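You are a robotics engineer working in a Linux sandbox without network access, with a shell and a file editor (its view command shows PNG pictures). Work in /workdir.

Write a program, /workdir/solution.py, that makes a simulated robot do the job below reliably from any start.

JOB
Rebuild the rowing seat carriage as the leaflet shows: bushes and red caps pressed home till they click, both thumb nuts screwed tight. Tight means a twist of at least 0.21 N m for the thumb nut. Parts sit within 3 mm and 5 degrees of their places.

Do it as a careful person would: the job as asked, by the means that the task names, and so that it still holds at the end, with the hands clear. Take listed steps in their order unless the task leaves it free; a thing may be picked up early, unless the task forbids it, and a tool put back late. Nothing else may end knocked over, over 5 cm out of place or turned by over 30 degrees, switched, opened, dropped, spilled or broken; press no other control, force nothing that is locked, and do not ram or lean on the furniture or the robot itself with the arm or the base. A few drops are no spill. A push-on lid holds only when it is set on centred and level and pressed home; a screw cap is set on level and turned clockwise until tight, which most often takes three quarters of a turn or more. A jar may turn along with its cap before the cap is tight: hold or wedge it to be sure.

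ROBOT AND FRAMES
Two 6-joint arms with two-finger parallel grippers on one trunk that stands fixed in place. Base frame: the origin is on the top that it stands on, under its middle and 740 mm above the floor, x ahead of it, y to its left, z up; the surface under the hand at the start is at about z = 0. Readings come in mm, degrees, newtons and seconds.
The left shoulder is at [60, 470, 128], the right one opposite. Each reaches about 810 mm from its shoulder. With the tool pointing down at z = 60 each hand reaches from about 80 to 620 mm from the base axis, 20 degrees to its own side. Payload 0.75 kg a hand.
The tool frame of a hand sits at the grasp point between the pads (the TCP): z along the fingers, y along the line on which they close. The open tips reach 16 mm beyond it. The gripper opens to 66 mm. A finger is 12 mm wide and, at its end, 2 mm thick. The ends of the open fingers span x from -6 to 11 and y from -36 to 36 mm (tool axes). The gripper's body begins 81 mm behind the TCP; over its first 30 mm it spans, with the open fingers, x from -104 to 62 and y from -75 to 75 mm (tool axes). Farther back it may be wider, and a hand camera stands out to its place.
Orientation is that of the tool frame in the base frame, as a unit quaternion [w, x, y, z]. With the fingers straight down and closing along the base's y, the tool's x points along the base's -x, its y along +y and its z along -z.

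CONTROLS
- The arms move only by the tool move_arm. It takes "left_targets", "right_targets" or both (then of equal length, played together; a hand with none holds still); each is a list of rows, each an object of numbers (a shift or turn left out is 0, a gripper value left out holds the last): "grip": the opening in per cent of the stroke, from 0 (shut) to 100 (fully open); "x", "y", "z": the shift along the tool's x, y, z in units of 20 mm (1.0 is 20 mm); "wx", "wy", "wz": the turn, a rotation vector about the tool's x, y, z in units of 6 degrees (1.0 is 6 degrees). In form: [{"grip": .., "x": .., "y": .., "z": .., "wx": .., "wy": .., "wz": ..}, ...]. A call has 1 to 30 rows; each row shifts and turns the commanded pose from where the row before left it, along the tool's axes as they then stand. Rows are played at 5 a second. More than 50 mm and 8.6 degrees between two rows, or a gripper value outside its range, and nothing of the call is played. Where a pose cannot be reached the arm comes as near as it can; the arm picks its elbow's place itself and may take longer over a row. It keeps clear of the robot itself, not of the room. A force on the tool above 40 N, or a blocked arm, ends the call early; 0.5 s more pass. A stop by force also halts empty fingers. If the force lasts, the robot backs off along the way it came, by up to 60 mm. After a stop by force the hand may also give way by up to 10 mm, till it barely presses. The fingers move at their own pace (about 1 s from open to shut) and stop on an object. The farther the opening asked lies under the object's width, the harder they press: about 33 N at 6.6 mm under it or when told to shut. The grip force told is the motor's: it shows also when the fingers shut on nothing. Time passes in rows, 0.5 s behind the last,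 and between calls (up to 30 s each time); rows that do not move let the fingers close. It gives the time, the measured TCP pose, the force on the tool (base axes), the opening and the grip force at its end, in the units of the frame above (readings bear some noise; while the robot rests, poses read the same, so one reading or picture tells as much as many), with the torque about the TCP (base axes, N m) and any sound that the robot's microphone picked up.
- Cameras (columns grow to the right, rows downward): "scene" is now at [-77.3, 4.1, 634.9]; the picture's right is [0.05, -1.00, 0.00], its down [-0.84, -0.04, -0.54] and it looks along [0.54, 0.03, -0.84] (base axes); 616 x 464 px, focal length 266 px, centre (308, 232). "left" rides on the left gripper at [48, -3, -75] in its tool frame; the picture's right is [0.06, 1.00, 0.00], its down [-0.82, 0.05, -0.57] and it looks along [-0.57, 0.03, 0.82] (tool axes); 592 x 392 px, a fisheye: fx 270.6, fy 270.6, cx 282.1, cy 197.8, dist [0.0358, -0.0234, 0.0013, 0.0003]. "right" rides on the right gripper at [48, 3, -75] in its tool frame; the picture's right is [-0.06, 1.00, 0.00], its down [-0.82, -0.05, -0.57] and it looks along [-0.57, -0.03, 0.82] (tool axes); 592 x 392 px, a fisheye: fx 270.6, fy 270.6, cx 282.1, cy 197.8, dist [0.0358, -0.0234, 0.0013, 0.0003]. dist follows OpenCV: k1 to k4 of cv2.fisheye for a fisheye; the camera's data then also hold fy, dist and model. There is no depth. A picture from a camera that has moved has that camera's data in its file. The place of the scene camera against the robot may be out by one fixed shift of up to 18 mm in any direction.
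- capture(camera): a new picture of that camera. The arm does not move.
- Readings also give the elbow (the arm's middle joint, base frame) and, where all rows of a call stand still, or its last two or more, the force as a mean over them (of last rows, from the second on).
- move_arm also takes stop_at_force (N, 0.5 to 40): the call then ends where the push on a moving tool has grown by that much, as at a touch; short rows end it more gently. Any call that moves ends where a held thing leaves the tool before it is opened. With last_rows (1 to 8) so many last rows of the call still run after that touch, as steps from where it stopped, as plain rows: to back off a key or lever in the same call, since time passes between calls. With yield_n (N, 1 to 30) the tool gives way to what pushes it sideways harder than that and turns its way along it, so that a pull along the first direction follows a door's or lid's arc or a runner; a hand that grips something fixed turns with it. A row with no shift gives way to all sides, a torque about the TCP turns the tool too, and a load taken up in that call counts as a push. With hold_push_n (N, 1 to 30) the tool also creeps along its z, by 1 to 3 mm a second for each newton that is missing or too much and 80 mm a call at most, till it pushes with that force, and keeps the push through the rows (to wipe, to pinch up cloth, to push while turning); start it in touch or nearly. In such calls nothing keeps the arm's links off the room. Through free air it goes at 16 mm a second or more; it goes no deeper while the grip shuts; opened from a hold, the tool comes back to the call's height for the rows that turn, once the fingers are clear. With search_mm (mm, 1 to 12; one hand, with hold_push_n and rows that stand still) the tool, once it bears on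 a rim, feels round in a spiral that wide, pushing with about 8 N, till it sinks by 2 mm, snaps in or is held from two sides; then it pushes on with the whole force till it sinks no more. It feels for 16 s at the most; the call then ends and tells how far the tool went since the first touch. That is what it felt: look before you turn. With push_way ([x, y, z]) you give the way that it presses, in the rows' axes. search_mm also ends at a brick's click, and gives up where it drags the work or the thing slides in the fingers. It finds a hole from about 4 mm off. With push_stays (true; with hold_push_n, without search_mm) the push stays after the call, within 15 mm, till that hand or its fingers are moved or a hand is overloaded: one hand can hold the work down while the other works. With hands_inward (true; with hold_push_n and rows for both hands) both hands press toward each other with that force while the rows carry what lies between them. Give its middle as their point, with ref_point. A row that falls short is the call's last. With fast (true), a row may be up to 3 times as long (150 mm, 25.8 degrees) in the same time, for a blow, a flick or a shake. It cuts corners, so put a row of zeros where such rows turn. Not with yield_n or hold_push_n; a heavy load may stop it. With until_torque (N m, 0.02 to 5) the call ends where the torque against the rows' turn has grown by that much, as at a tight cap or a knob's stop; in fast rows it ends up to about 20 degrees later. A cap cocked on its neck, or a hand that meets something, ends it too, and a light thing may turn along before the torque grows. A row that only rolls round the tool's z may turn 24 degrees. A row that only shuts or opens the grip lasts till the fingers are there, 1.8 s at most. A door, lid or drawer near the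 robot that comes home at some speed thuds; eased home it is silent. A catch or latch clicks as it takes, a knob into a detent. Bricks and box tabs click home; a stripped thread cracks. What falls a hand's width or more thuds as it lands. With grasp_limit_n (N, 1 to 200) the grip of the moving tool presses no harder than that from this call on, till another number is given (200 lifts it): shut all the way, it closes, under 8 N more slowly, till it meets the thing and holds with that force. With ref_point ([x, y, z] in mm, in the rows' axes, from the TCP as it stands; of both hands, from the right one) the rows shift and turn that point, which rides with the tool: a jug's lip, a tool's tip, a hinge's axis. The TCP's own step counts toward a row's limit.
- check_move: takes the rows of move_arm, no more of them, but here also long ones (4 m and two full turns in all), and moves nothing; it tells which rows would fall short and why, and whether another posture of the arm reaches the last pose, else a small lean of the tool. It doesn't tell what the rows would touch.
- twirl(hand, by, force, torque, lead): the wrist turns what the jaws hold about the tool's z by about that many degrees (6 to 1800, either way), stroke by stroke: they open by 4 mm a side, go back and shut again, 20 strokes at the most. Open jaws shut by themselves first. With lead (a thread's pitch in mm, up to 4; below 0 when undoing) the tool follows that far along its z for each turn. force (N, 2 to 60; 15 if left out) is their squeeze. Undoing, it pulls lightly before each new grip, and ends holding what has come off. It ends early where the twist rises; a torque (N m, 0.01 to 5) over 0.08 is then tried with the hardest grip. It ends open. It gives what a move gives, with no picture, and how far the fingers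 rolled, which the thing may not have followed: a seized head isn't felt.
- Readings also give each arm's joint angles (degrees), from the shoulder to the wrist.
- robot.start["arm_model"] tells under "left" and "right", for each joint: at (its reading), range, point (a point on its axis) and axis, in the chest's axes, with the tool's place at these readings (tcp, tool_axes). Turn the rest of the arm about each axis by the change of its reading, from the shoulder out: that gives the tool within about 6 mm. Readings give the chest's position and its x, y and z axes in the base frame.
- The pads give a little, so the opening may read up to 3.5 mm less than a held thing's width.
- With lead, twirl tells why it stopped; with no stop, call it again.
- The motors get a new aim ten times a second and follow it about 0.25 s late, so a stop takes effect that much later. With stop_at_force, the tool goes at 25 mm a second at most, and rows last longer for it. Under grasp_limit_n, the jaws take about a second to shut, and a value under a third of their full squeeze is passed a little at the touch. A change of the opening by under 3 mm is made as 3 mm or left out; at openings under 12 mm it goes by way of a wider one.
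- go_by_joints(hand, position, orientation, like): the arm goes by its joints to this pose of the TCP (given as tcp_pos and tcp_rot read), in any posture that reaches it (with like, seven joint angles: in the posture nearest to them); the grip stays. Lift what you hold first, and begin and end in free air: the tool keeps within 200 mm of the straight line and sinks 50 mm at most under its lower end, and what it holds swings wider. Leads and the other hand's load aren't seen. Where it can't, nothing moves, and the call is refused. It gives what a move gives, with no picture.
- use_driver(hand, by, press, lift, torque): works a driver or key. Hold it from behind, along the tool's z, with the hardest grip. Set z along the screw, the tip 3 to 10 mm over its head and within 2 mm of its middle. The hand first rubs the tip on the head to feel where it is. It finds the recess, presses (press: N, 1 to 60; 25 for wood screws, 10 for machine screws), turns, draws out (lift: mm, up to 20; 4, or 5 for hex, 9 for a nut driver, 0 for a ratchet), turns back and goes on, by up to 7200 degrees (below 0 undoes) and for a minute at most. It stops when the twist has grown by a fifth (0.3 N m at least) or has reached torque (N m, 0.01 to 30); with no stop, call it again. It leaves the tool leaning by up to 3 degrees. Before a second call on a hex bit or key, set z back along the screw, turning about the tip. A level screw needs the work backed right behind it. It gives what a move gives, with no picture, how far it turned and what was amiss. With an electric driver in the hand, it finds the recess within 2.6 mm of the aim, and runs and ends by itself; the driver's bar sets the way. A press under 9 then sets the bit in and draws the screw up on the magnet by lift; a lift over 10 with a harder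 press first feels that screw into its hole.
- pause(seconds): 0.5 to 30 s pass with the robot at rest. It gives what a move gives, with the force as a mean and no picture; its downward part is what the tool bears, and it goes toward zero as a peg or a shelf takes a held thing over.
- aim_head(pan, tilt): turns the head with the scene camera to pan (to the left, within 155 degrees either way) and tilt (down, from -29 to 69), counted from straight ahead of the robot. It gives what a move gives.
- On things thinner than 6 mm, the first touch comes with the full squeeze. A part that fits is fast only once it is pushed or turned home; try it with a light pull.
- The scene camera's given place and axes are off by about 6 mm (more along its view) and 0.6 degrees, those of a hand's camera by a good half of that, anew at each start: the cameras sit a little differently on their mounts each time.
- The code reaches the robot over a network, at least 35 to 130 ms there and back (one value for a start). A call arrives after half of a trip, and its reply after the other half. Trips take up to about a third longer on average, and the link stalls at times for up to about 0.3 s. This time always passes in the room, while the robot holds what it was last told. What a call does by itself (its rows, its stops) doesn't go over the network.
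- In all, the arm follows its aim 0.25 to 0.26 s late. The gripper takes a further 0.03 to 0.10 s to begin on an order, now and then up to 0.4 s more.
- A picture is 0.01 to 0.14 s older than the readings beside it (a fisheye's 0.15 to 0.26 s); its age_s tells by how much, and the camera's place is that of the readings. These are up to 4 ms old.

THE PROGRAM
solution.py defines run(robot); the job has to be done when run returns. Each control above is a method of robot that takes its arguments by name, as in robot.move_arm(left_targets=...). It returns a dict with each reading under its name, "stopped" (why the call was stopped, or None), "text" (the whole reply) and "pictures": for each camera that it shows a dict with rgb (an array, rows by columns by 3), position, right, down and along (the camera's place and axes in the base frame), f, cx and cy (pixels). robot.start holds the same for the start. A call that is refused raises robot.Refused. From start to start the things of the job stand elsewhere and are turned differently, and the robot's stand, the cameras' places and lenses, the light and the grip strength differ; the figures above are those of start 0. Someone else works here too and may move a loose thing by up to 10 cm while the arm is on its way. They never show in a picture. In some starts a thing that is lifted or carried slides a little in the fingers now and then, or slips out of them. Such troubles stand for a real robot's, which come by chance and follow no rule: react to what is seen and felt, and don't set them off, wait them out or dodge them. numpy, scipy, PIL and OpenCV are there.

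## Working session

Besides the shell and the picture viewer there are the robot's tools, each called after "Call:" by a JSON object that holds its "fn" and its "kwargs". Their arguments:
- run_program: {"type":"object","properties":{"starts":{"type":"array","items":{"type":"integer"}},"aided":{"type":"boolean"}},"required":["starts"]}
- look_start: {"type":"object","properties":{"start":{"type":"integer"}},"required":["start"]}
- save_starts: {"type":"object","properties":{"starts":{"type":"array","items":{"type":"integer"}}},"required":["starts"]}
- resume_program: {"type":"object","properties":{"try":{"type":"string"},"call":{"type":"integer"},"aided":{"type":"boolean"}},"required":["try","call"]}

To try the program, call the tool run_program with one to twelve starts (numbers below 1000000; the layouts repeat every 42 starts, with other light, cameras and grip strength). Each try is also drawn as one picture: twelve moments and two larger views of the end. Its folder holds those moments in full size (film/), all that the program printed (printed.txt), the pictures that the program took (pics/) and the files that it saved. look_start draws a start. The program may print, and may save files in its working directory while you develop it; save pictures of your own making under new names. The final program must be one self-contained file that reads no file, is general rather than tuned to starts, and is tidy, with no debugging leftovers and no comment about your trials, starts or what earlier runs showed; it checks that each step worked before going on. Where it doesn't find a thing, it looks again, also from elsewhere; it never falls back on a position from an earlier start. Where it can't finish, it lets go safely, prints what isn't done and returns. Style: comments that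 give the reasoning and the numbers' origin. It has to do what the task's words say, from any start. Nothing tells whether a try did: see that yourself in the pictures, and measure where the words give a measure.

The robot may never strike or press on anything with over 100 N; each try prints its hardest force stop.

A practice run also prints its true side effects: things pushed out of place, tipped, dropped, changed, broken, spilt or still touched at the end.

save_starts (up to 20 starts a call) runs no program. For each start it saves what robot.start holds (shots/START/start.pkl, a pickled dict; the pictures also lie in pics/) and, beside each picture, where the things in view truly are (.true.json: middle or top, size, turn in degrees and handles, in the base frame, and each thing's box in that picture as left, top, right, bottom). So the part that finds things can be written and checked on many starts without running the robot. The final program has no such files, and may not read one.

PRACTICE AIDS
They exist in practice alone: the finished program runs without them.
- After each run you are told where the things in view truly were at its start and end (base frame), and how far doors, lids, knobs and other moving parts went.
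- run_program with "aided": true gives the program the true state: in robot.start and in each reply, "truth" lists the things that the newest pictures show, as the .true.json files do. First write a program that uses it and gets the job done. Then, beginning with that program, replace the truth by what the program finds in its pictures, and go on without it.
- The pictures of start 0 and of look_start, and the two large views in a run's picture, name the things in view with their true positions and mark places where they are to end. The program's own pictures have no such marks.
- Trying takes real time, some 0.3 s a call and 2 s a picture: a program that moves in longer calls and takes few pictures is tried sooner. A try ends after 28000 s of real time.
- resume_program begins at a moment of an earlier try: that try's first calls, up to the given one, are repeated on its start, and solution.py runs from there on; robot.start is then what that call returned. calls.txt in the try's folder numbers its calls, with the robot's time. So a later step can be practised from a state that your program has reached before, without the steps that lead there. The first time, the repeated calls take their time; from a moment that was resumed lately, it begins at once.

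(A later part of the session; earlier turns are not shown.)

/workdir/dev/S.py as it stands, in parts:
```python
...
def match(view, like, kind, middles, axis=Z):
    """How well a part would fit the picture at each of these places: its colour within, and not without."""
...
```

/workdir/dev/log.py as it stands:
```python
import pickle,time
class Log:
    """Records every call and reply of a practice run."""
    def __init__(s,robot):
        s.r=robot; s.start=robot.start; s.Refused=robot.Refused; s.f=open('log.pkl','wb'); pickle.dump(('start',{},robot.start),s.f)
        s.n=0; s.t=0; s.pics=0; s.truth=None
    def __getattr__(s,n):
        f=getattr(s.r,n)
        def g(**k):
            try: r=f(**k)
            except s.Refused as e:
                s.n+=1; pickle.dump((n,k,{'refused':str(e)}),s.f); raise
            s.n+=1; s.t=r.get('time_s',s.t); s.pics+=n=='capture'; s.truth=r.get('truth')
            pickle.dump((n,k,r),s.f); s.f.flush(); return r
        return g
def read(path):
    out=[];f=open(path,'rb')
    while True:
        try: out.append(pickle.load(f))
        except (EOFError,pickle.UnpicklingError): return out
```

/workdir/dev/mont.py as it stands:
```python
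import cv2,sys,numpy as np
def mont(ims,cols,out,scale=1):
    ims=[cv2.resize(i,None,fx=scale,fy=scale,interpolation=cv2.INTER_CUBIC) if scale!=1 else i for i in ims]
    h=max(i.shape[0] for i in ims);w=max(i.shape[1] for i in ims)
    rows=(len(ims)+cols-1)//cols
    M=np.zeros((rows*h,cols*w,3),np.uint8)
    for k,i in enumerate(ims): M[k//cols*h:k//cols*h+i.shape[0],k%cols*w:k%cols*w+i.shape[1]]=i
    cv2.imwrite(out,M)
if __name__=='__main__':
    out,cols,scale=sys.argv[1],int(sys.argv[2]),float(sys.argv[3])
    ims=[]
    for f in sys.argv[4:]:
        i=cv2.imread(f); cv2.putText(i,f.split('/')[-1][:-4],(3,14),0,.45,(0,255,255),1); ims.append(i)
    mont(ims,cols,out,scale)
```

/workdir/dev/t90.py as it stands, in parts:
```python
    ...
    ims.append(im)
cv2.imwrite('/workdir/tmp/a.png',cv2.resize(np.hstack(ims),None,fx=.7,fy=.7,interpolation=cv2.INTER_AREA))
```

Call:
{"fn": "run_program", "kwargs": {"starts": [126,129,137,138,140,146,147,148,151,159,164,167], "aided": false}}

```text
start 126: the program ran to its end; ended at 984 s after 595 calls; force stops 0; side effects: none; picture: runs/035_start126/film.png
truly, at the start (base frame, mm): side plate middle [385.0, -385.0, 26.0], turned -174.0 degrees; spacer ring middle [251.0, 77.0, 4.0], turned 8.0 degrees; seat roller middle [418.0, 88.0, 25.0], turned 82.0 degrees; guide roller middle [205.0, 165.0, 11.0], turned 173.0 degrees; spacer sleeve middle [91.0, 181.0, 20.0], turned -4.0 degrees; spacer ring middle [319.0, 59.0, 4.0], turned -110.0 degrees; seat roller middle [512.0, 196.0, 25.0], turned -59.0 degrees; guide roller middle [454.0, 8.0, 11.0], turned 9.0 degrees; spacer sleeve middle [212.0, 361.0, 20.0], turned 169.0 degrees; bronze bush middle [452.0, -138.0, 8.0], turned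 -17.0 degrees; thumb nut middle [285.0, -249.0, 13.0], turned -8.0 degrees; push cap middle [196.0, -63.0, 8.0], turned 121.0 degrees; bronze bush middle [441.0, 278.0, 8.0], turned -40.0 degrees; thumb nut middle [366.0, -227.0, 13.0], turned -76.0 degrees; push cap middle [169.0, -313.0, 8.0], turned -83.0 degrees; carriage frame middle [317.0, -80.0, 55.0], turned -90.0 degrees
truly, at the end (base frame, mm): side plate middle [316.0, -80.0, 102.0], turned -90.0 degrees; guide roller middle [280.0, -116.0, 39.0], turned 102.0 degrees; spacer sleeve middle [280.0, -43.0, 70.0], turned -103.0 degrees; spacer ring middle [330.0, -150.0, 32.0], turned 125.0 degrees; seat roller middle [329.0, -150.0, 61.0], turned -33.0 degrees; guide roller middle [280.0, -44.0, 39.0], turned -43.0 degrees; spacer sleeve middle [280.0, -116.0, 70.0], turned 112.0 degrees; thumb nut middle [330.0, -10.0, 107.0], turned -179.0 degrees; push cap middle [280.0, -116.0, 103.0], turned 64.0 degrees; bronze bush middle [329.0, -150.0, 82.0], turned -64.0 degrees; thumb nut middle [330.0, -150.0, 107.0], turned 148.0 degrees; push cap middle [280.0, -44.0, 103.0], turned -173.0 degrees; yellow plate middle [405.0, 472.0, 59.0], turned 93.0 degrees; green plate middle [405.0, 564.0, 65.0], turned -98.0 degrees; blue plate middle [405.0, 380.0, 53.0], turned 90.0 degrees; star nut middle [405.0, 426.0, 38.0], turned 0.0 degrees

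start 129: the program ran to its end; ended at 1021 s after 593 calls; force stops 0; side effects: none; picture: runs/035_start129/film.png
truly, at the start (base frame, mm): side plate middle [430.0, -359.0, 25.0], turned 103.0 degrees; spacer ring middle [332.0, 91.0, 4.0], turned 57.0 degrees; seat roller middle [393.0, 114.0, 25.0], turned -64.0 degrees; guide roller middle [190.0, 200.0, 11.0], turned -174.0 degrees; spacer sleeve middle [335.0, 186.0, 20.0], turned 0.0 degrees; spacer ring middle [153.0, -43.0, 4.0], turned 11.0 degrees; seat roller middle [273.0, 318.0, 25.0], turned 44.0 degrees; guide roller middle [248.0, 250.0, 11.0], turned -97.0 degrees; spacer sleeve middle [382.0, 207.0, 20.0], turned -113.0 degrees; bronze bush middle [486.0, -87.0, 8.0], turned 4.0 degrees; thumb nut middle [222.0, -464.0, 13.0], turned 75.0 degrees; push cap middle [296.0, -442.0, 8.0], turned -35.0 degrees; bronze bush middle [442.0, -37.0, 8.0], turned 76.0 degrees; thumb nut middle [175.0, -215.0, 13.0], turned -71.0 degrees; push cap middle [428.0, -158.0, 8.0], turned -80.0 degrees; carriage frame middle [317.0, -80.0, 55.0], turned -90.0 degrees
truly, at the end (base frame, mm): side plate middle [317.0, -80.0, 102.0], turned -90.0 degrees; seat roller middle [330.0, -150.0, 61.0], turned -46.0 degrees; guide roller middle [280.0, -44.0, 39.0], turned 99.0 degrees; spacer sleeve middle [280.0, -44.0, 70.0], turned -168.0 degrees; seat roller middle [330.0, -10.0, 61.0], turned 140.0 degrees; guide roller middle [280.0, -116.0, 39.0], turned 162.0 degrees; spacer sleeve middle [280.0, -116.0, 70.0], turned -167.0 degrees; bronze bush middle [330.0, -10.0, 82.0], turned 31.0 degrees; thumb nut middle [330.0, -10.0, 107.0], turned -1.0 degrees; push cap middle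 [280.0, -44.0, 103.0], turned -79.0 degrees; thumb nut middle [330.0, -150.0, 107.0], turned 15.0 degrees; push cap middle [280.0, -116.0, 103.0], turned 42.0 degrees; yellow plate middle [405.0, 472.0, 59.0], turned 93.0 degrees; green plate middle [405.0, 564.0, 65.0], turned -97.0 degrees; blue plate middle [405.0, 380.0, 53.0], turned 91.0 degrees; star nut middle [405.0, 426.0, 38.0], turned 0.0 degrees

start 137: the program ran to its end; ended at 1027 s after 618 calls; force stops 0; side effects: none; picture: runs/035_start137/film.png
truly, at the start (base frame, mm): side plate middle [326.0, -433.0, 20.0], turned -173.0 degrees; spacer ring middle [123.0, 263.0, 4.0], turned -92.0 degrees; seat roller middle [217.0, 153.0, 25.0], turned 60.0 degrees; guide roller middle [208.0, 222.0, 11.0], turned 36.0 degrees; spacer sleeve middle [308.0, 211.0, 20.0], turned 94.0 degrees; spacer ring middle [117.0, 23.0, 4.0], turned -110.0 degrees; seat roller middle [447.0, 255.0, 25.0], turned 22.0 degrees; guide roller middle [359.0, 69.0, 11.0], turned 142.0 degrees; spacer sleeve middle [46.0, 128.0, 20.0], turned -15.0 degrees; bronze bush middle [263.0, 332.0, 8.0], turned -82.0 degrees; thumb nut middle [228.0, -279.0, 13.0], turned -107.0 degrees; push cap middle [85.0, -338.0, 8.0], turned 176.0 degrees; bronze bush middle [437.0, 141.0, 8.0], turned -33.0 degrees; thumb nut middle [422.0, -88.0, 13.0], turned 101.0 degrees; push cap middle [380.0, -169.0, 8.0], turned -116.0 degrees; carriage frame middle [267.0, -80.0, 55.0], turned -90.0 degrees
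truly, at the end (base frame, mm): side plate middle [267.0, -79.0, 102.0], turned -90.0 degrees; seat roller middle [280.0, -10.0, 61.0], turned -72.0 degrees; guide roller middle [230.0, -44.0, 39.0], turned -70.0 degrees; seat roller middle [280.0, -150.0, 61.0], turned -24.0 degrees; guide roller middle [230.0, -116.0, 39.0], turned 16.0 degrees; spacer sleeve middle [230.0, -116.0, 70.0], turned -59.0 degrees; thumb nut middle [280.0, -10.0, 107.0], turned 134.0 degrees; push cap middle [230.0, -44.0, 103.0], turned 80.0 degrees; bronze bush middle [280.0, -10.0, 82.0], turned 67.0 degrees; thumb nut middle [280.0, -150.0, 107.0], turned -166.0 degrees; push cap middle [230.0, -116.0, 103.0], turned -130.0 degrees; yellow plate middle [355.0, 472.0, 59.0], turned 93.0 degrees; green plate middle [355.0, 564.0, 65.0], turned -98.0 degrees; blue plate middle [355.0, 380.0, 53.0], turned 90.0 degrees; star nut middle [355.0, 426.0, 38.0], turned 0.0 degrees; rubber washer middle [355.0, 518.0, 36.0], turned 90.0 degrees

start 138: the program ran to its end; ended at 1004 s after 625 calls; force stops 0; side effects: none; picture: runs/035_start138/film.png
truly, at the start (base frame, mm): side plate middle [516.0, -389.0, 25.0], turned -173.0 degrees; spacer ring middle [315.0, 314.0, 4.0], turned 87.0 degrees; seat roller middle [539.0, 312.0, 25.0], turned -95.0 degrees; guide roller middle [184.0, -76.0, 11.0], turned -50.0 degrees; spacer sleeve middle [183.0, 277.0, 20.0], turned 85.0 degrees; spacer ring middle [455.0, 175.0, 4.0], turned 94.0 degrees; seat roller middle [453.0, 92.0, 25.0], turned 147.0 degrees; guide roller middle [223.0, 360.0, 11.0], turned 171.0 degrees; spacer sleeve middle [443.0, -155.0, 20.0], turned 178.0 degrees; bronze bush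 middle [314.0, 102.0, 8.0], turned -160.0 degrees; thumb nut middle [373.0, -239.0, 13.0], turned -116.0 degrees; push cap middle [83.0, -317.0, 8.0], turned -173.0 degrees; bronze bush middle [291.0, 226.0, 8.0], turned 17.0 degrees; thumb nut middle [298.0, -260.0, 13.0], turned 169.0 degrees; push cap middle [259.0, -326.0, 8.0], turned -158.0 degrees; carriage frame middle [317.0, -80.0, 55.0], turned -90.0 degrees
truly, at the end (base frame, mm): side plate middle [317.0, -80.0, 102.0], turned -90.0 degrees; spacer ring middle [330.0, -149.0, 32.0], turned 103.0 degrees; guide roller middle [281.0, -43.0, 39.0], turned -109.0 degrees; spacer sleeve middle [280.0, -115.0, 70.0], turned 52.0 degrees; seat roller middle [330.0, -150.0, 61.0], turned 133.0 degrees; guide roller middle [280.0, -115.0, 39.0], turned 55.0 degrees; spacer sleeve middle [281.0, -44.0, 70.0], turned 101.0 degrees; thumb nut middle [330.0, -150.0, 107.0], turned 61.0 degrees; push cap middle [280.0, -116.0, 103.0], turned -97.0 degrees; bronze bush middle [330.0, -150.0, 82.0], turned 20.0 degrees; thumb nut middle [330.0, -10.0, 107.0], turned -13.0 degrees; push cap middle [280.0, -44.0, 103.0], turned 126.0 degrees; yellow plate middle [405.0, 472.0, 59.0], turned 93.0 degrees; green plate middle [405.0, 564.0, 65.0], turned -98.0 degrees; blue plate middle [405.0, 380.0, 53.0], turned 90.0 degrees; star nut middle [405.0, 426.0, 38.0], turned 0.0 degrees

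start 140: the program ran to its end; ended at 1023 s after 616 calls; force stops 0; side effects: none; picture: runs/035_start140/film.png
truly, at the start (base frame, mm): side plate middle [402.0, -334.0, 25.0], turned -32.0 degrees; spacer ring middle [111.0, 299.0, 4.0], turned 148.0 degrees; seat roller middle [581.0, 254.0, 25.0], turned -127.0 degrees; guide roller middle [312.0, 176.0, 11.0], turned -45.0 degrees; spacer sleeve middle [498.0, -14.0, 20.0], turned 107.0 degrees; spacer ring middle [347.0, 253.0, 4.0], turned -148.0 degrees; seat roller middle [471.0, 104.0, 25.0], turned -63.0 degrees; guide roller middle [393.0, 175.0, 11.0], turned 44.0 degrees; spacer sleeve middle [264.0, 244.0, 20.0], turned 166.0 degrees; bronze bush middle [478.0, -142.0, 8.0], turned -8.0 degrees; thumb nut middle [145.0, -171.0, 13.0], turned -55.0 degrees; push cap middle [434.0, -205.0, 8.0], turned -59.0 degrees; bronze bush middle [427.0, 1.0, 8.0], turned -6.0 degrees; thumb nut middle [290.0, 82.0, 13.0], turned 30.0 degrees; push cap middle [108.0, -32.0, 8.0], turned -65.0 degrees; carriage frame middle [317.0, -80.0, 55.0], turned -90.0 degrees
truly, at the end (base frame, mm): side plate middle [317.0, -79.0, 102.0], turned -90.0 degrees; seat roller middle [330.0, -10.0, 61.0], turned 104.0 degrees; guide roller middle [280.0, -116.0, 39.0], turned -147.0 degrees; spacer sleeve middle [280.0, -116.0, 70.0], turned 117.0 degrees; seat roller middle [330.0, -150.0, 61.0], turned 32.0 degrees; guide roller middle [280.0, -43.0, 39.0], turned -35.0 degrees; thumb nut middle [330.0, -10.0, 107.0], turned 132.0 degrees; push cap middle [280.0, -115.0, 103.0], turned -13.0 degrees; thumb nut middle [330.0, -150.0, 107.0], turned 103.0 degrees; push cap middle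 [280.0, -43.0, 103.0], turned -126.0 degrees; yellow plate middle [405.0, 472.0, 59.0], turned 93.0 degrees; green plate middle [405.0, 564.0, 65.0], turned -97.0 degrees; blue plate middle [405.0, 380.0, 53.0], turned 91.0 degrees; star nut middle [405.0, 426.0, 38.0], turned 0.0 degrees; rubber washer middle [405.0, 518.0, 36.0], turned 90.0 degrees; dumbbell bar middle [255.0, 730.0, 92.0], turned -90.0 degrees

start 146: the program ran to its end; ended at 1006 s after 610 calls; force stops 0; side effects: none; picture: runs/035_start146/film.png
truly, at the start (base frame, mm): side plate middle [427.0, -370.0, 24.0], turned 4.0 degrees; spacer ring middle [187.0, 18.0, 4.0], turned -72.0 degrees; seat roller middle [91.0, 314.0, 25.0], turned 71.0 degrees; guide roller middle [135.0, 109.0, 11.0], turned -98.0 degrees; spacer sleeve middle [167.0, -44.0, 20.0], turned -153.0 degrees; spacer ring middle [250.0, 239.0, 4.0], turned -93.0 degrees; seat roller middle [511.0, 175.0, 25.0], turned -96.0 degrees; guide roller middle [424.0, 135.0, 11.0], turned 92.0 degrees; spacer sleeve middle [464.0, 88.0, 20.0], turned 120.0 degrees; bronze bush middle [434.0, -65.0, 8.0], turned -57.0 degrees; thumb nut middle [193.0, -418.0, 13.0], turned -146.0 degrees; push cap middle [308.0, -271.0, 8.0], turned 114.0 degrees; bronze bush middle [485.0, -225.0, 8.0], turned 145.0 degrees; thumb nut middle [240.0, -248.0, 13.0], turned -6.0 degrees; push cap middle [183.0, -115.0, 8.0], turned 67.0 degrees; carriage frame middle [317.0, -80.0, 55.0], turned -90.0 degrees
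truly, at the end (base frame, mm): side plate middle [317.0, -79.0, 102.0], turned -90.0 degrees; guide roller middle [281.0, -43.0, 39.0], turned 179.0 degrees; spacer sleeve middle [281.0, -44.0, 70.0], turned 87.0 degrees; spacer ring middle [330.0, -149.0, 32.0], turned -89.0 degrees; seat roller middle [330.0, -150.0, 61.0], turned -77.0 degrees; guide roller middle [280.0, -115.0, 39.0], turned -15.0 degrees; spacer sleeve middle [280.0, -115.0, 70.0], turned 68.0 degrees; thumb nut middle [330.0, -149.0, 107.0], turned 6.0 degrees; push cap middle [280.0, -43.0, 103.0], turned 55.0 degrees; bronze bush middle [330.0, -150.0, 82.0], turned -171.0 degrees; thumb nut middle [330.0, -9.0, 107.0], turned 10.0 degrees; push cap middle [280.0, -115.0, 103.0], turned -24.0 degrees; yellow plate middle [405.0, 472.0, 59.0], turned 93.0 degrees; green plate middle [405.0, 564.0, 65.0], turned -97.0 degrees; blue plate middle [405.0, 380.0, 53.0], turned 91.0 degrees; star nut middle [405.0, 426.0, 38.0], turned 0.0 degrees

start 147: the program ran to its end; ended at 1017 s after 601 calls; force stops 0; side effects: none; picture: runs/035_start147/film.png
truly, at the start (base frame, mm): side plate middle [495.0, -409.0, 22.0], turned 164.0 degrees; spacer ring middle [148.0, -68.0, 4.0], turned -123.0 degrees; seat roller middle [390.0, 131.0, 25.0], turned -49.0 degrees; guide roller middle [67.0, 228.0, 11.0], turned -58.0 degrees; spacer sleeve middle [467.0, 118.0, 20.0], turned 162.0 degrees; spacer ring middle [181.0, 277.0, 4.0], turned -20.0 degrees; seat roller middle [292.0, 96.0, 25.0], turned -175.0 degrees; guide roller middle [482.0, 166.0, 11.0], turned -98.0 degrees; spacer sleeve middle [422.0, -25.0, 20.0], turned 113.0 degrees; bronze bush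 middle [354.0, 300.0, 8.0], turned 166.0 degrees; thumb nut middle [199.0, -323.0, 13.0], turned 168.0 degrees; push cap middle [346.0, -256.0, 8.0], turned 43.0 degrees; bronze bush middle [201.0, -94.0, 8.0], turned -175.0 degrees; thumb nut middle [139.0, -157.0, 13.0], turned 39.0 degrees; push cap middle [431.0, -173.0, 8.0], turned 158.0 degrees; carriage frame middle [317.0, -80.0, 55.0], turned -90.0 degrees
truly, at the end (base frame, mm): side plate middle [318.0, -80.0, 102.0], turned -90.0 degrees; seat roller middle [330.0, -10.0, 61.0], turned 176.0 degrees; guide roller middle [280.0, -44.0, 39.0], turned -91.0 degrees; spacer sleeve middle [280.0, -116.0, 70.0], turned 98.0 degrees; seat roller middle [330.0, -150.0, 61.0], turned -139.0 degrees; guide roller middle [280.0, -116.0, 39.0], turned 164.0 degrees; thumb nut middle [330.0, -10.0, 107.0], turned 43.0 degrees; push cap middle [280.0, -44.0, 103.0], turned 44.0 degrees; thumb nut middle [330.0, -150.0, 107.0], turned 104.0 degrees; push cap middle [280.0, -116.0, 103.0], turned -75.0 degrees; yellow plate middle [405.0, 472.0, 59.0], turned 93.0 degrees; green plate middle [405.0, 564.0, 65.0], turned -97.0 degrees; blue plate middle [405.0, 380.0, 53.0], turned 91.0 degrees; star nut middle [405.0, 426.0, 38.0], turned 0.0 degrees; rubber washer middle [405.0, 518.0, 36.0], turned 90.0 degrees; dumbbell bar middle [255.0, 730.0, 92.0], turned -90.0 degrees

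start 148: the program ran to its end; ended at 930 s after 561 calls; force stops 0; side effects: none; picture: runs/035_start148/film.png
truly, at the start (base frame, mm): side plate middle [450.0, -411.0, 21.0], turned 178.0 degrees; spacer ring middle [343.0, 98.0, 4.0], turned 63.0 degrees; seat roller middle [176.0, -29.0, 25.0], turned -13.0 degrees; guide roller middle [353.0, 289.0, 11.0], turned 158.0 degrees; spacer sleeve middle [425.0, 142.0, 20.0], turned 23.0 degrees; spacer ring middle [461.0, 23.0, 4.0], turned 0.0 degrees; seat roller middle [158.0, -130.0, 25.0], turned 166.0 degrees; guide roller middle [233.0, 187.0, 11.0], turned -174.0 degrees; spacer sleeve middle [276.0, 133.0, 20.0], turned 174.0 degrees; bronze bush middle [494.0, -72.0, 8.0], turned -159.0 degrees; thumb nut middle [305.0, -343.0, 13.0], turned 84.0 degrees; push cap middle [196.0, -385.0, 8.0], turned -73.0 degrees; bronze bush middle [462.0, -228.0, 8.0], turned 32.0 degrees; thumb nut middle [94.0, -177.0, 13.0], turned -165.0 degrees; push cap middle [479.0, -131.0, 8.0], turned 66.0 degrees; carriage frame middle [317.0, -80.0, 55.0], turned -90.0 degrees
truly, at the end (base frame, mm): side plate middle [317.0, -81.0, 102.0], turned -91.0 degrees; seat roller middle [330.0, -10.0, 61.0], turned -105.0 degrees; guide roller middle [280.0, -116.0, 39.0], turned 41.0 degrees; spacer sleeve middle [280.0, -116.0, 70.0], turned -23.0 degrees; spacer ring middle [330.0, -150.0, 32.0], turned 5.0 degrees; seat roller middle [330.0, -150.0, 61.0], turned -165.0 degrees; guide roller middle [280.0, -44.0, 39.0], turned 124.0 degrees; spacer sleeve middle [280.0, -44.0, 70.0], turned 52.0 degrees; bronze bush middle [330.0, -150.0, 82.0], turned -93.0 degrees; thumb nut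 middle [330.0, -150.0, 107.0], turned -176.0 degrees; push cap middle [280.0, -44.0, 103.0], turned -148.0 degrees; thumb nut middle [330.0, -10.0, 107.0], turned 1.0 degrees; push cap middle [280.0, -116.0, 103.0], turned 52.0 degrees; yellow plate middle [405.0, 472.0, 59.0], turned 93.0 degrees; green plate middle [405.0, 564.0, 65.0], turned -98.0 degrees; blue plate middle [405.0, 380.0, 53.0], turned 90.0 degrees

start 151: the program ran to its end; ended at 1046 s after 599 calls; force stops 0; side effects: none; picture: runs/035_start151/film.png
truly, at the start (base frame, mm): side plate middle [435.0, -380.0, 25.0], turned -170.0 degrees; spacer ring middle [357.0, 258.0, 4.0], turned -154.0 degrees; seat roller middle [422.0, -156.0, 25.0], turned 44.0 degrees; guide roller middle [342.0, 93.0, 11.0], turned 98.0 degrees; spacer sleeve middle [244.0, 220.0, 20.0], turned 24.0 degrees; spacer ring middle [365.0, -59.0, 4.0], turned -77.0 degrees; seat roller middle [282.0, 278.0, 25.0], turned 63.0 degrees; guide roller middle [210.0, 152.0, 11.0], turned 125.0 degrees; spacer sleeve middle [92.0, 131.0, 20.0], turned -65.0 degrees; bronze bush middle [406.0, 291.0, 8.0], turned 174.0 degrees; thumb nut middle [104.0, -317.0, 13.0], turned -173.0 degrees; push cap middle [140.0, -76.0, 8.0], turned -177.0 degrees; bronze bush middle [436.0, 9.0, 8.0], turned -118.0 degrees; thumb nut middle [170.0, -363.0, 13.0], turned -34.0 degrees; push cap middle [194.0, -273.0, 8.0], turned 0.0 degrees; carriage frame middle [267.0, -80.0, 55.0], turned -90.0 degrees
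truly, at the end (base frame, mm): side plate middle [266.0, -81.0, 102.0], turned -90.0 degrees; seat roller middle [280.0, -151.0, 61.0], turned -61.0 degrees; guide roller middle [230.0, -117.0, 39.0], turned -32.0 degrees; spacer sleeve middle [230.0, -117.0, 70.0], turned -44.0 degrees; seat roller middle [279.0, -11.0, 61.0], turned -93.0 degrees; guide roller middle [229.0, -45.0, 39.0], turned 39.0 degrees; thumb nut middle [280.0, -151.0, 107.0], turned -76.0 degrees; push cap middle [230.0, -117.0, 103.0], turned 78.0 degrees; bronze bush middle [279.0, -11.0, 82.0], turned 125.0 degrees; thumb nut middle [280.0, -11.0, 107.0], turned -178.0 degrees; push cap middle [230.0, -45.0, 103.0], turned -91.0 degrees; yellow plate middle [355.0, 472.0, 59.0], turned 93.0 degrees; green plate middle [355.0, 564.0, 65.0], turned -98.0 degrees; blue plate middle [355.0, 380.0, 53.0], turned 90.0 degrees; star nut middle [355.0, 426.0, 38.0], turned 0.0 degrees; rubber washer middle [355.0, 518.0, 36.0], turned 90.0 degrees

start 159: the program ran to its end; ended at 886 s after 543 calls; force stops 0; side effects: none; picture: runs/035_start159/film.png
truly, at the start (base frame, mm): side plate middle [382.0, -403.0, 23.0], turned 25.0 degrees; spacer ring middle [312.0, 62.0, 4.0], turned 31.0 degrees; seat roller middle [376.0, 51.0, 25.0], turned 162.0 degrees; guide roller middle [20.0, 209.0, 11.0], turned -148.0 degrees; spacer sleeve middle [114.0, -184.0, 20.0], turned -153.0 degrees; spacer ring middle [166.0, 213.0, 4.0], turned -63.0 degrees; seat roller middle [317.0, 272.0, 25.0], turned 5.0 degrees; guide roller middle [235.0, 214.0, 11.0], turned -51.0 degrees; spacer sleeve middle [384.0, -94.0, 20.0], turned 59.0 degrees; bronze bush middle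 [361.0, -24.0, 8.0], turned 39.0 degrees; thumb nut middle [166.0, -276.0, 13.0], turned -42.0 degrees; push cap middle [28.0, -181.0, 8.0], turned 13.0 degrees; bronze bush middle [341.0, 208.0, 8.0], turned -33.0 degrees; thumb nut middle [368.0, -139.0, 13.0], turned 170.0 degrees; push cap middle [315.0, -232.0, 8.0], turned 134.0 degrees; carriage frame middle [217.0, -80.0, 55.0], turned -90.0 degrees
truly, at the end (base frame, mm): side plate middle [216.0, -80.0, 102.0], turned -90.0 degrees; seat roller middle [229.0, -151.0, 61.0], turned -154.0 degrees; guide roller middle [180.0, -44.0, 39.0], turned 147.0 degrees; spacer sleeve middle [180.0, -44.0, 70.0], turned 163.0 degrees; guide roller middle [180.0, -116.0, 39.0], turned -175.0 degrees; thumb nut middle [230.0, -150.0, 107.0], turned 75.0 degrees; push cap middle [180.0, -44.0, 103.0], turned -127.0 degrees; thumb nut middle [230.0, -10.0, 107.0], turned -3.0 degrees; push cap middle [180.0, -116.0, 103.0], turned -167.0 degrees; yellow plate middle [305.0, 472.0, 59.0], turned 93.0 degrees; green plate middle [305.0, 564.0, 65.0], turned -98.0 degrees; blue plate middle [305.0, 380.0, 53.0], turned 90.0 degrees; star nut middle [305.0, 426.0, 38.0], turned 0.0 degrees; rubber washer middle [305.0, 518.0, 36.0], turned 90.0 degrees; white plate middle [305.0, 610.0, 48.0], turned -90.0 degrees; dumbbell bar middle [155.0, 730.0, 92.0], turned -90.0 degrees

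start 164: the program ran to its end; ended at 984 s after 590 calls; force stops 0; side effects: none; picture: runs/035_start164/film.png
truly, at the start (base frame, mm): side plate middle [430.0, -411.0, 22.0], turned -93.0 degrees; spacer ring middle [158.0, 138.0, 4.0], turned 79.0 degrees; seat roller middle [-8.0, 211.0, 25.0], turned 85.0 degrees; guide roller middle [365.0, 168.0, 11.0], turned -52.0 degrees; spacer sleeve middle [170.0, 180.0, 20.0], turned -109.0 degrees; spacer ring middle [443.0, 207.0, 4.0], turned -15.0 degrees; seat roller middle [239.0, 162.0, 25.0], turned -134.0 degrees; guide roller middle [314.0, 296.0, 11.0], turned 65.0 degrees; spacer sleeve middle [415.0, -230.0, 20.0], turned 23.0 degrees; bronze bush middle [586.0, 173.0, 8.0], turned 47.0 degrees; thumb nut middle [205.0, -265.0, 13.0], turned -59.0 degrees; push cap middle [134.0, -173.0, 8.0], turned -27.0 degrees; bronze bush middle [433.0, -48.0, 8.0], turned -140.0 degrees; thumb nut middle [211.0, -422.0, 13.0], turned -175.0 degrees; push cap middle [66.0, -214.0, 8.0], turned 83.0 degrees; carriage frame middle [267.0, -80.0, 55.0], turned -90.0 degrees
truly, at the end (base frame, mm): side plate middle [267.0, -81.0, 102.0], turned -90.0 degrees; seat roller middle [280.0, -151.0, 61.0], turned 117.0 degrees; guide roller middle [230.0, -116.0, 39.0], turned 172.0 degrees; spacer sleeve middle [230.0, -116.0, 70.0], turned -165.0 degrees; seat roller middle [280.0, -11.0, 61.0], turned 92.0 degrees; guide roller middle [230.0, -45.0, 39.0], turned 25.0 degrees; thumb nut middle [280.0, -10.0, 107.0], turned 173.0 degrees; push cap middle [230.0, -116.0, 103.0], turned 18.0 degrees; bronze bush middle [280.0, -11.0, 82.0], turned 59.0 degrees; thumb nut middle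 [280.0, -150.0, 107.0], turned -28.0 degrees; push cap middle [230.0, -44.0, 103.0], turned -35.0 degrees; yellow plate middle [355.0, 472.0, 59.0], turned 93.0 degrees; green plate middle [355.0, 564.0, 65.0], turned -97.0 degrees; blue plate middle [355.0, 380.0, 53.0], turned 91.0 degrees; star nut middle [355.0, 426.0, 38.0], turned 0.0 degrees; rubber washer middle [355.0, 518.0, 36.0], turned 90.0 degrees

start 167: the program ran to its end; ended at 941 s after 564 calls; force stops 0; side effects: none; picture: runs/035_start167/film.png
truly, at the start (base frame, mm): side plate middle [448.0, -446.0, 20.0], turned -47.0 degrees; spacer ring middle [150.0, 5.0, 4.0], turned -43.0 degrees; seat roller middle [178.0, -100.0, 25.0], turned -26.0 degrees; guide roller middle [270.0, 97.0, 11.0], turned 163.0 degrees; spacer sleeve middle [451.0, -73.0, 20.0], turned -3.0 degrees; spacer ring middle [404.0, 134.0, 4.0], turned 25.0 degrees; seat roller middle [112.0, 177.0, 25.0], turned 45.0 degrees; guide roller middle [174.0, 84.0, 11.0], turned -84.0 degrees; spacer sleeve middle [396.0, 190.0, 20.0], turned -104.0 degrees; bronze bush middle [222.0, 334.0, 8.0], turned 79.0 degrees; thumb nut middle [259.0, -276.0, 13.0], turned 107.0 degrees; push cap middle [74.0, -112.0, 8.0], turned 166.0 degrees; bronze bush middle [419.0, 60.0, 8.0], turned 156.0 degrees; thumb nut middle [178.0, -333.0, 13.0], turned -56.0 degrees; push cap middle [383.0, -320.0, 8.0], turned 120.0 degrees; carriage frame middle [317.0, -80.0, 55.0], turned -90.0 degrees
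truly, at the end (base frame, mm): side plate middle [316.0, -81.0, 102.0], turned -90.0 degrees; guide roller middle [280.0, -117.0, 39.0], turned 75.0 degrees; seat roller middle [329.0, -150.0, 61.0], turned 51.0 degrees; guide roller middle [279.0, -44.0, 39.0], turned -160.0 degrees; spacer sleeve middle [279.0, -116.0, 70.0], turned -153.0 degrees; thumb nut middle [330.0, -11.0, 107.0], turned -46.0 degrees; push cap middle [280.0, -45.0, 103.0], turned 47.0 degrees; bronze bush middle [329.0, -150.0, 82.0], turned 129.0 degrees; thumb nut middle [330.0, -151.0, 107.0], turned 60.0 degrees; push cap middle [280.0, -117.0, 103.0], turned 118.0 degrees; yellow plate middle [405.0, 472.0, 59.0], turned 93.0 degrees; green plate middle [405.0, 564.0, 65.0], turned -98.0 degrees; blue plate middle [405.0, 380.0, 53.0], turned 90.0 degrees; star nut middle [405.0, 426.0, 38.0], turned 0.0 degrees; rubber washer middle [405.0, 518.0, 36.0], turned 90.0 degrees; dumbbell bar middle [255.0, 730.0, 92.0], turned -90.0 degrees
```

```bash
cd /workdir; cp solution.py tmp/solution_final_035.py; ls runs/035_start126 | head; wc -c runs/035_*/printed.txt | tail -13; head -c 900 runs/035_start126/calls.txt; echo ...; tail -5 runs/035_start126/calls.txt | cut -c1-400; grep -ciE "click" runs/035_*/calls.txt; grep -c "left the tool" runs/035_*/calls.txt
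```

```text
calls.txt
film
film.png
pics
printed.txt
solution.py
0 runs/035_start126/printed.txt
0 runs/035_start129/printed.txt
0 runs/035_start137/printed.txt
0 runs/035_start138/printed.txt
0 runs/035_start140/printed.txt
0 runs/035_start146/printed.txt
0 runs/035_start147/printed.txt
0 runs/035_start148/printed.txt
0 runs/035_start151/printed.txt
0 runs/035_start159/printed.txt
0 runs/035_start164/printed.txt
0 runs/035_start167/printed.txt
0 total
1 2.0 s go_by_joints
2 3.9 s go_by_joints
3 5.1 s aim_head
4 5.2 s capture
5 10.6 s move_arm
6 10.7 s capture
7 13.7 s move_arm
8 13.7 s capture
9 18.3 s move_arm
10 18.4 s capture
11 23.2 s move_arm
12 26.9 s move_arm
13 26.9 s capture
14 29.9 s move_arm
15 30.0 s capture
16 34.8 s move_arm
17 34.9 s capture
18 39.1 s move_arm
19 44.9 s move_arm
20 44.9 s capture
21 47.1 s move_arm
22 47.1 s capture
23 48.9 s move_arm
24 50.5 s move_arm
25 51.5 s move_arm
26 52.8 s move_arm
27 52.9 s capture
28 58.4 s move_arm
29 58.5 s capture
30 60.0 s move_arm
31 61.2 s move_arm
32 63.9 s move_arm
33 69.5 s move_arm
34 70.5 s move_arm
35 72.9 s move_arm
36 73.0 s capture
37 74.4 s go_by_joints
38 79.4 s move_arm
39 84.1 s move_arm
40 84.2 s capture
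41 86.1 s move_arm
42 87.7 s move_arm
43 88.7 s move_arm
44 90.1 s move_arm
45 90.1 s capture
46 95.3 s move_arm
47 95.3 s capture
48 97.8 s move_arm
49 9...
591 977.8 s move_arm
592 978.8 s move_arm
593 980.3 s move_arm
594 980.4 s capture
595 984.1 s move_arm
runs/035_start126/calls.txt:0
runs/035_start129/calls.txt:0
runs/035_start137/calls.txt:0
runs/035_start138/calls.txt:0
runs/035_start140/calls.txt:0
runs/035_start146/calls.txt:0
runs/035_start147/calls.txt:0
runs/035_start148/calls.txt:0
runs/035_start151/calls.txt:0
runs/035_start159/calls.txt:0
runs/035_start164/calls.txt:0
runs/035_start167/calls.txt:0
runs/035_start126/calls.txt:0
runs/035_start129/calls.txt:0
runs/035_start137/calls.txt:0
runs/035_start138/calls.txt:0
runs/035_start140/calls.txt:0
runs/035_start146/calls.txt:0
runs/035_start147/calls.txt:0
runs/035_start148/calls.txt:0
runs/035_start151/calls.txt:0
runs/035_start159/calls.txt:0
runs/035_start164/calls.txt:0
runs/035_start167/calls.txt:0
```

```bash
cd /workdir/dev; cat > t107.py <<'E'
from log import read
import glob,re,sys,numpy as np
for d in sorted(glob.glob(f'/workdir/runs/{sys.argv[1]}_*')):
    L=read(d+'/log.pkl'); notes=open(d+'/notes.txt').read().splitlines()
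    ends=[int(re.match(r'\[(\d+)',l)[1]) for l in notes if ' stroke ' in l and l.split()[6]=='True']
    def nuts(i): return [t for t in L[i][2].get('truth',[]) if t['name']=='thumb nut' and t['centre'][2]>100]
    last=max(i for i in range(len(L)) if len(nuts(i))==2)
    out=[]
    for e in ends:
        p=np.array(L[e][2]['right_tcp_pos'][:2])
        def yaw(i):
            c=[t for t in nuts(i) if np.hypot(*(t['centre'][:2]-p))<30]; return c[0]['yaw'] if c else None
        out.append(' '.join(f"{yaw(i)}/{abs(L[i][2]['right_torque'][2]):.2f}" for i in range(e-4,e+2) if 'right_torque' in L[i][2])+f" end {yaw(last)}")
    print(d[-8:],' || '.join(out))
E
python3 t107.py 033
```

```text
start100 -61.0/0.31 -61.0/0.43 -61.0/0.29 -62.0/0.44 -62.0/0.38 -62.0/0.02 end -62.0 || 120.0/0.38 120.0/0.49 120.0/0.35 119.0/0.48 119.0/0.47 119.0/0.04 end 119.0
start101 2.0/0.34 2.0/0.44 1.0/0.31 1.0/0.46 1.0/0.39 1.0/0.00 end 1.0 || -26.0/0.33 -27.0/0.39 -27.0/0.30 -28.0/0.45 -28.0/0.39 -28.0/0.03 end -28.0
start102 -54.0/0.51 -54.0/0.07 -54.0/0.20 -54.0/0.52 -54.0/0.44 -54.0/0.02 end -54.0 || -165.0/0.36 -166.0/0.46 -166.0/0.37 -166.0/0.49 -166.0/0.41 -166.0/0.03 end -166.0
start103 -137.0/0.38 -138.0/0.46 -138.0/0.33 -138.0/0.53 -138.0/0.42 -138.0/0.02 end -138.0 || 47.0/0.10 47.0/0.14 47.0/0.37 46.0/0.60 46.0/0.51 46.0/0.05 end 46.0
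_start88 94.0/0.12 93.0/0.44 93.0/0.35 93.0/0.43 93.0/0.42 93.0/0.00 end 92.0 || -30.0/0.35 -30.0/0.46 -31.0/0.33 -31.0/0.48 -31.0/0.40 -31.0/0.05 end -31.0
_start89 -90.0/0.13 -90.0/0.47 -90.0/0.33 -91.0/0.47 -91.0/0.38 -91.0/0.03 end -91.0 || -163.0/0.37 -164.0/0.44 -164.0/0.31 -164.0/0.42 -164.0/0.39 -164.0/0.02 end -164.0
_start91 -43.0/0.32 -43.0/0.48 -44.0/0.37 -44.0/0.50 -45.0/0.40 -45.0/0.02 end -44.0 || 108.0/0.34 108.0/0.40 108.0/0.32 107.0/0.46 107.0/0.40 106.0/0.03 end 107.0
_start92 91.0/0.34 90.0/0.45 90.0/0.37 90.0/0.48 90.0/0.43 90.0/0.03 end 90.0 || -72.0/0.36 -73.0/0.45 -73.0/0.36 -73.0/0.45 -73.0/0.40 -73.0/0.06 end -73.0
_start93 -178.0/0.38 -178.0/0.34 -179.0/0.37 -180.0/0.44 -180.0/0.39 -180.0/0.05 end -180.0 || -117.0/0.32 -118.0/0.40 -118.0/0.32 -118.0/0.43 -118.0/0.40 -118.0/0.00 end -118.0
_start94 92.0/0.32 91.0/0.45 91.0/0.34 90.0/0.46 90.0/0.39 90.0/0.02 end 90.0 || -71.0/0.17 -71.0/0.43 -71.0/0.32 -71.0/0.41 -71.0/0.38 -71.0/0.03 end -72.0
_start97 46.0/0.38 46.0/0.43 46.0/0.34 46.0/0.55 45.0/0.42 45.0/0.02 end 45.0 || 14.0/0.49 14.0/0.37 14.0/0.36 13.0/0.56 13.0/0.42 13.0/0.01 end 13.0
_start99 90.0/0.37 90.0/0.45 90.0/0.38 89.0/0.46 89.0/0.41 89.0/0.02 end 89.0 || 85.0/0.33 85.0/0.38 85.0/0.36 84.0/0.43 84.0/0.47 84.0/0.02 end 84.0
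```

```bash
cd /workdir; for d in runs/035_*; do echo -n "$d: "; ls $d/pics | grep scene | grep png | tr '\n' ' '; ls $d/pics/*.png | wc -l; done
```

```text
runs/035_start126: 000_scene.png 005_scene.png 451_scene.png 126
runs/035_start129: 000_scene.png 005_scene.png 433_scene.png 594_scene.png 595_scene.png 132
runs/035_start137: 000_scene.png 005_scene.png 462_scene.png 134
runs/035_start138: 000_scene.png 004_scene.png 434_scene.png 621_scene.png 138
runs/035_start140: 000_scene.png 004_scene.png 174_scene.png 474_scene.png 135
runs/035_start146: 000_scene.png 005_scene.png 228_scene.png 437_scene.png 532_scene.png 132
runs/035_start147: 000_scene.png 005_scene.png 230_scene.png 462_scene.png 130
runs/035_start148: 000_scene.png 004_scene.png 433_scene.png 119
runs/035_start151: 000_scene.png 004_scene.png 149_scene.png 150_scene.png 478_scene.png 137
runs/035_start159: 000_scene.png 005_scene.png 420_scene.png 118
runs/035_start164: 000_scene.png 004_scene.png 333_scene.png 462_scene.png 127
runs/035_start167: 000_scene.png 005_scene.png 425_scene.png 119
```

```bash
cd /workdir; cat > dev/upics.py <<'E'
"""upics.py COLS SCALE run:n[-a+b] ... : the pictures of an unaided try round picture n"""
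import sys,cv2,glob,os
sys.path.insert(0,'/workdir/dev')
from mont import mont
ims=[]
for spec in sys.argv[3:]:
    run,n,a,b=spec.split(':'); fs=sorted(glob.glob(f'/workdir/runs/{run}/pics/*.png'),key=lambda f:int(os.path.basename(f).split('_')[0]))
    i=[k for k,f in enumerate(fs) if int(os.path.basename(f).split('_')[0])==int(n)][0]
    for f in fs[i-int(a):i+int(b)+1]:
        im=cv2.imread(f)
        if 'scene' not in f: im=im[::-1,::-1].copy()
        im=cv2.resize(im,(592,400)); cv2.putText(im,run[9:]+' '+os.path.basename(f)[:-4],(3,24),0,.9,(0,255,255),2); ims.append(im)
mont(ims,int(sys.argv[1]),'/workdir/tmp/a.png',float(sys.argv[2]))
E
ls runs/035_start129/pics/*.png | tail -22 | xargs -n1 basename | tr '\n' ' '; echo; grep -n capture runs/035_start129/calls.txt | tail -22 | cut -d: -f2 | awk '{printf $1" "}'; python3 dev/upics.py 5 0.66 035_start140:174:2:2 035_start146:228:2:2 035_start146:532:2:2 035_start147:230:2:2 035_start164:333:2:2
```

```text
572_right.png 578_right.png 580_right.png 591_right.png 594_scene.png 595_scene.png 597_right.png 599_right.png 601_right.png 603_right.png 605_right.png 607_right.png 609_right.png 611_right.png 614_right.png 619_right.png 622_right.png 628_right.png 630_right.png 635_right.png 637_right.png 646_right.png 
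520 526 528 539 541 542 544 546 548 550 552 554 556 558 561 566 568 574 576 581 583 592 
```

View /workdir/tmp/a.png

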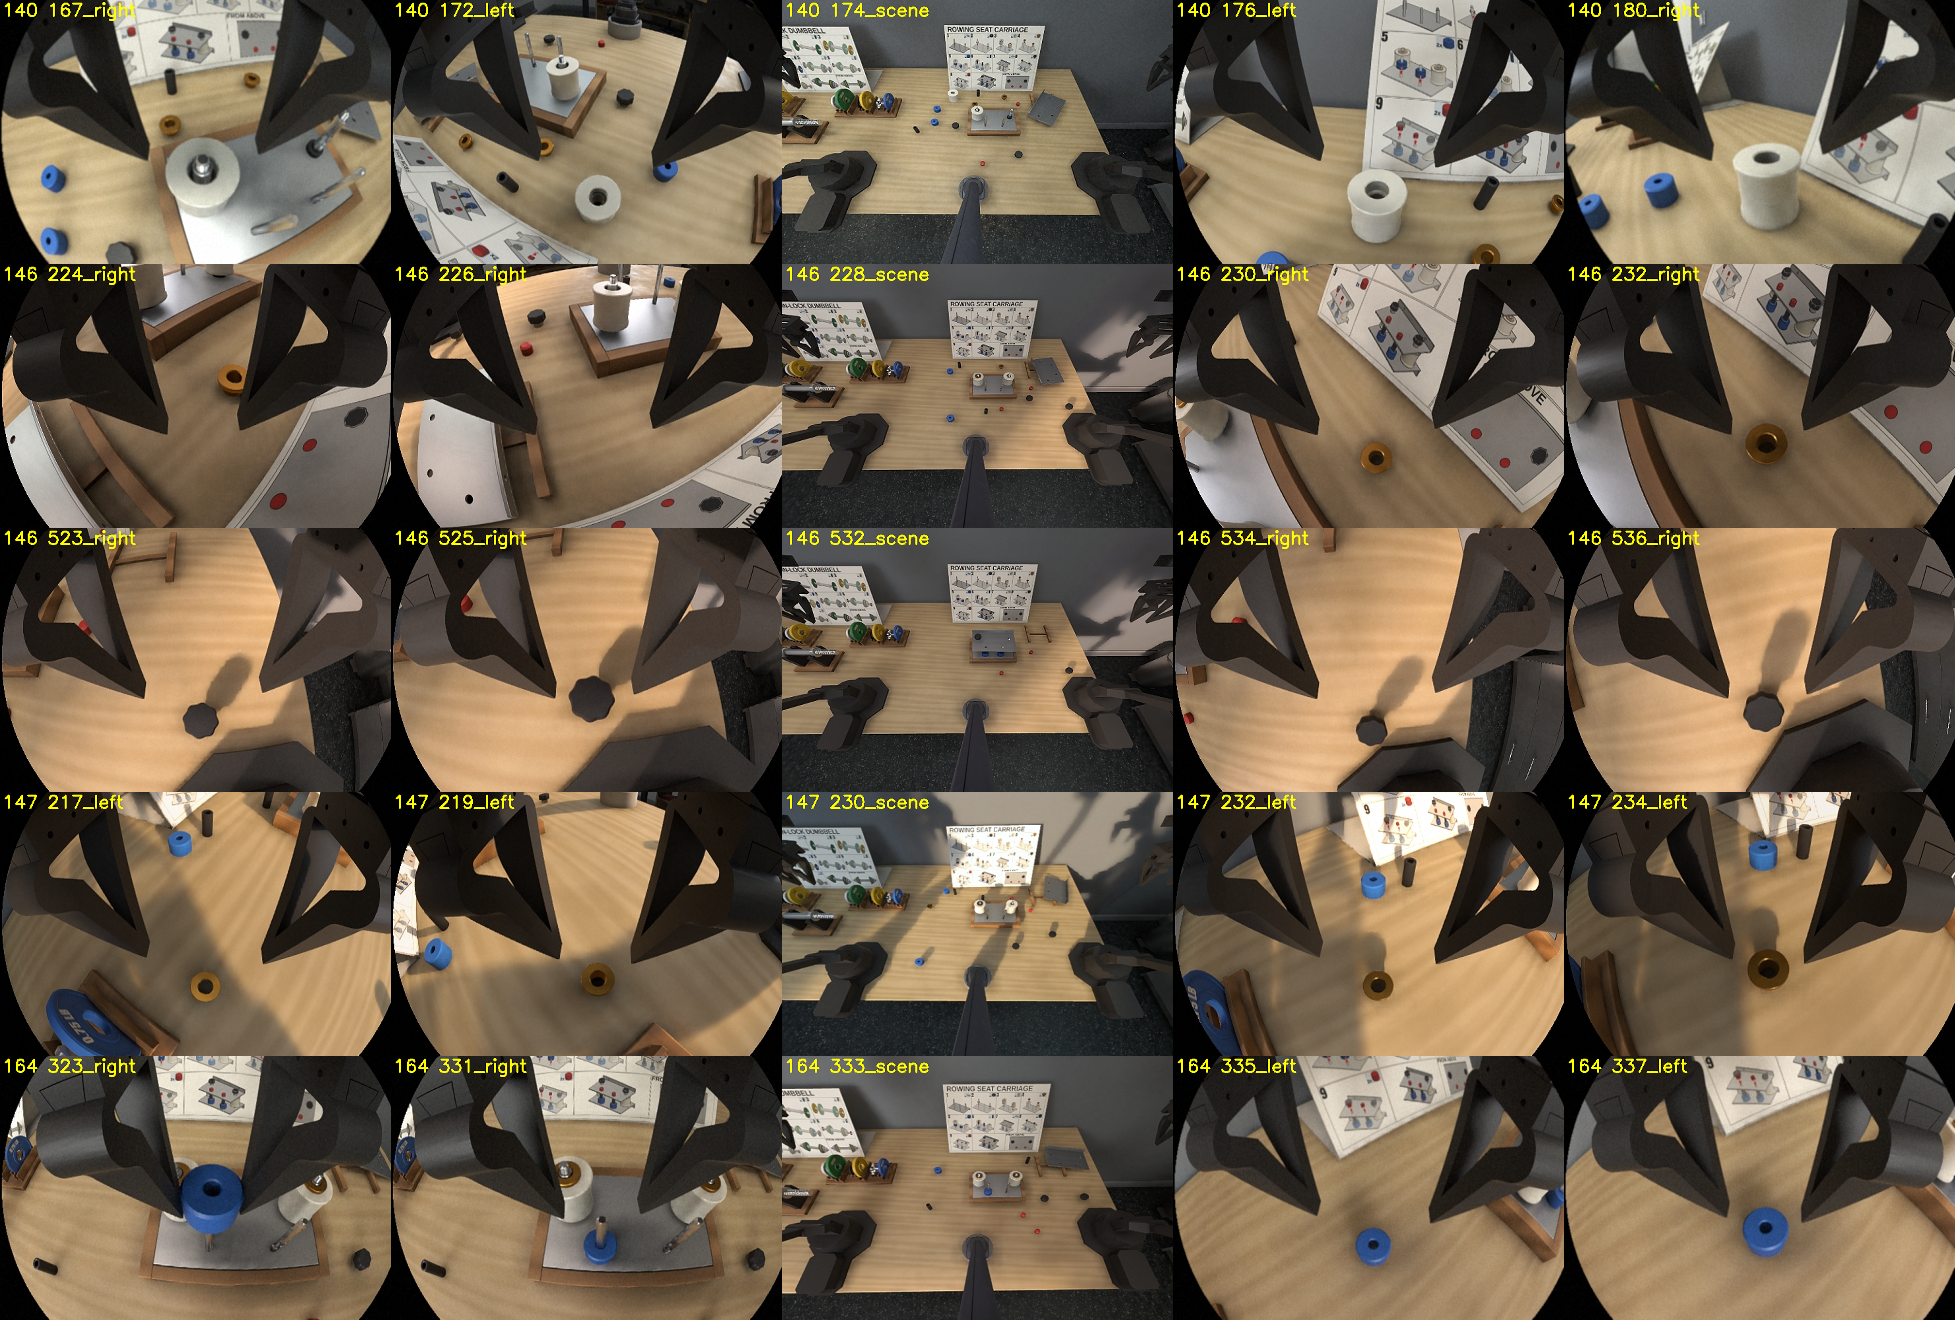

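```bash
cd /workdir; python3 dev/upics.py 5 0.62 035_start129:594:3:11 035_start138:621:2:2 035_start151:149:2:7; cp tmp/a.png tmp/b.png; ls runs/035_start126/film; python3 -c "
import cv2; print(cv2.imread('runs/035_start126/film.png').shape)"
```

```text
00_0s.png
01_35s.png
02_79s.png
03_123s.png
04_176s.png
05_247s.png
06_345s.png
07_478s.png
08_665s.png
09_746s.png
10_871s.png
11_984s.png
(1000, 1280, 3)
```

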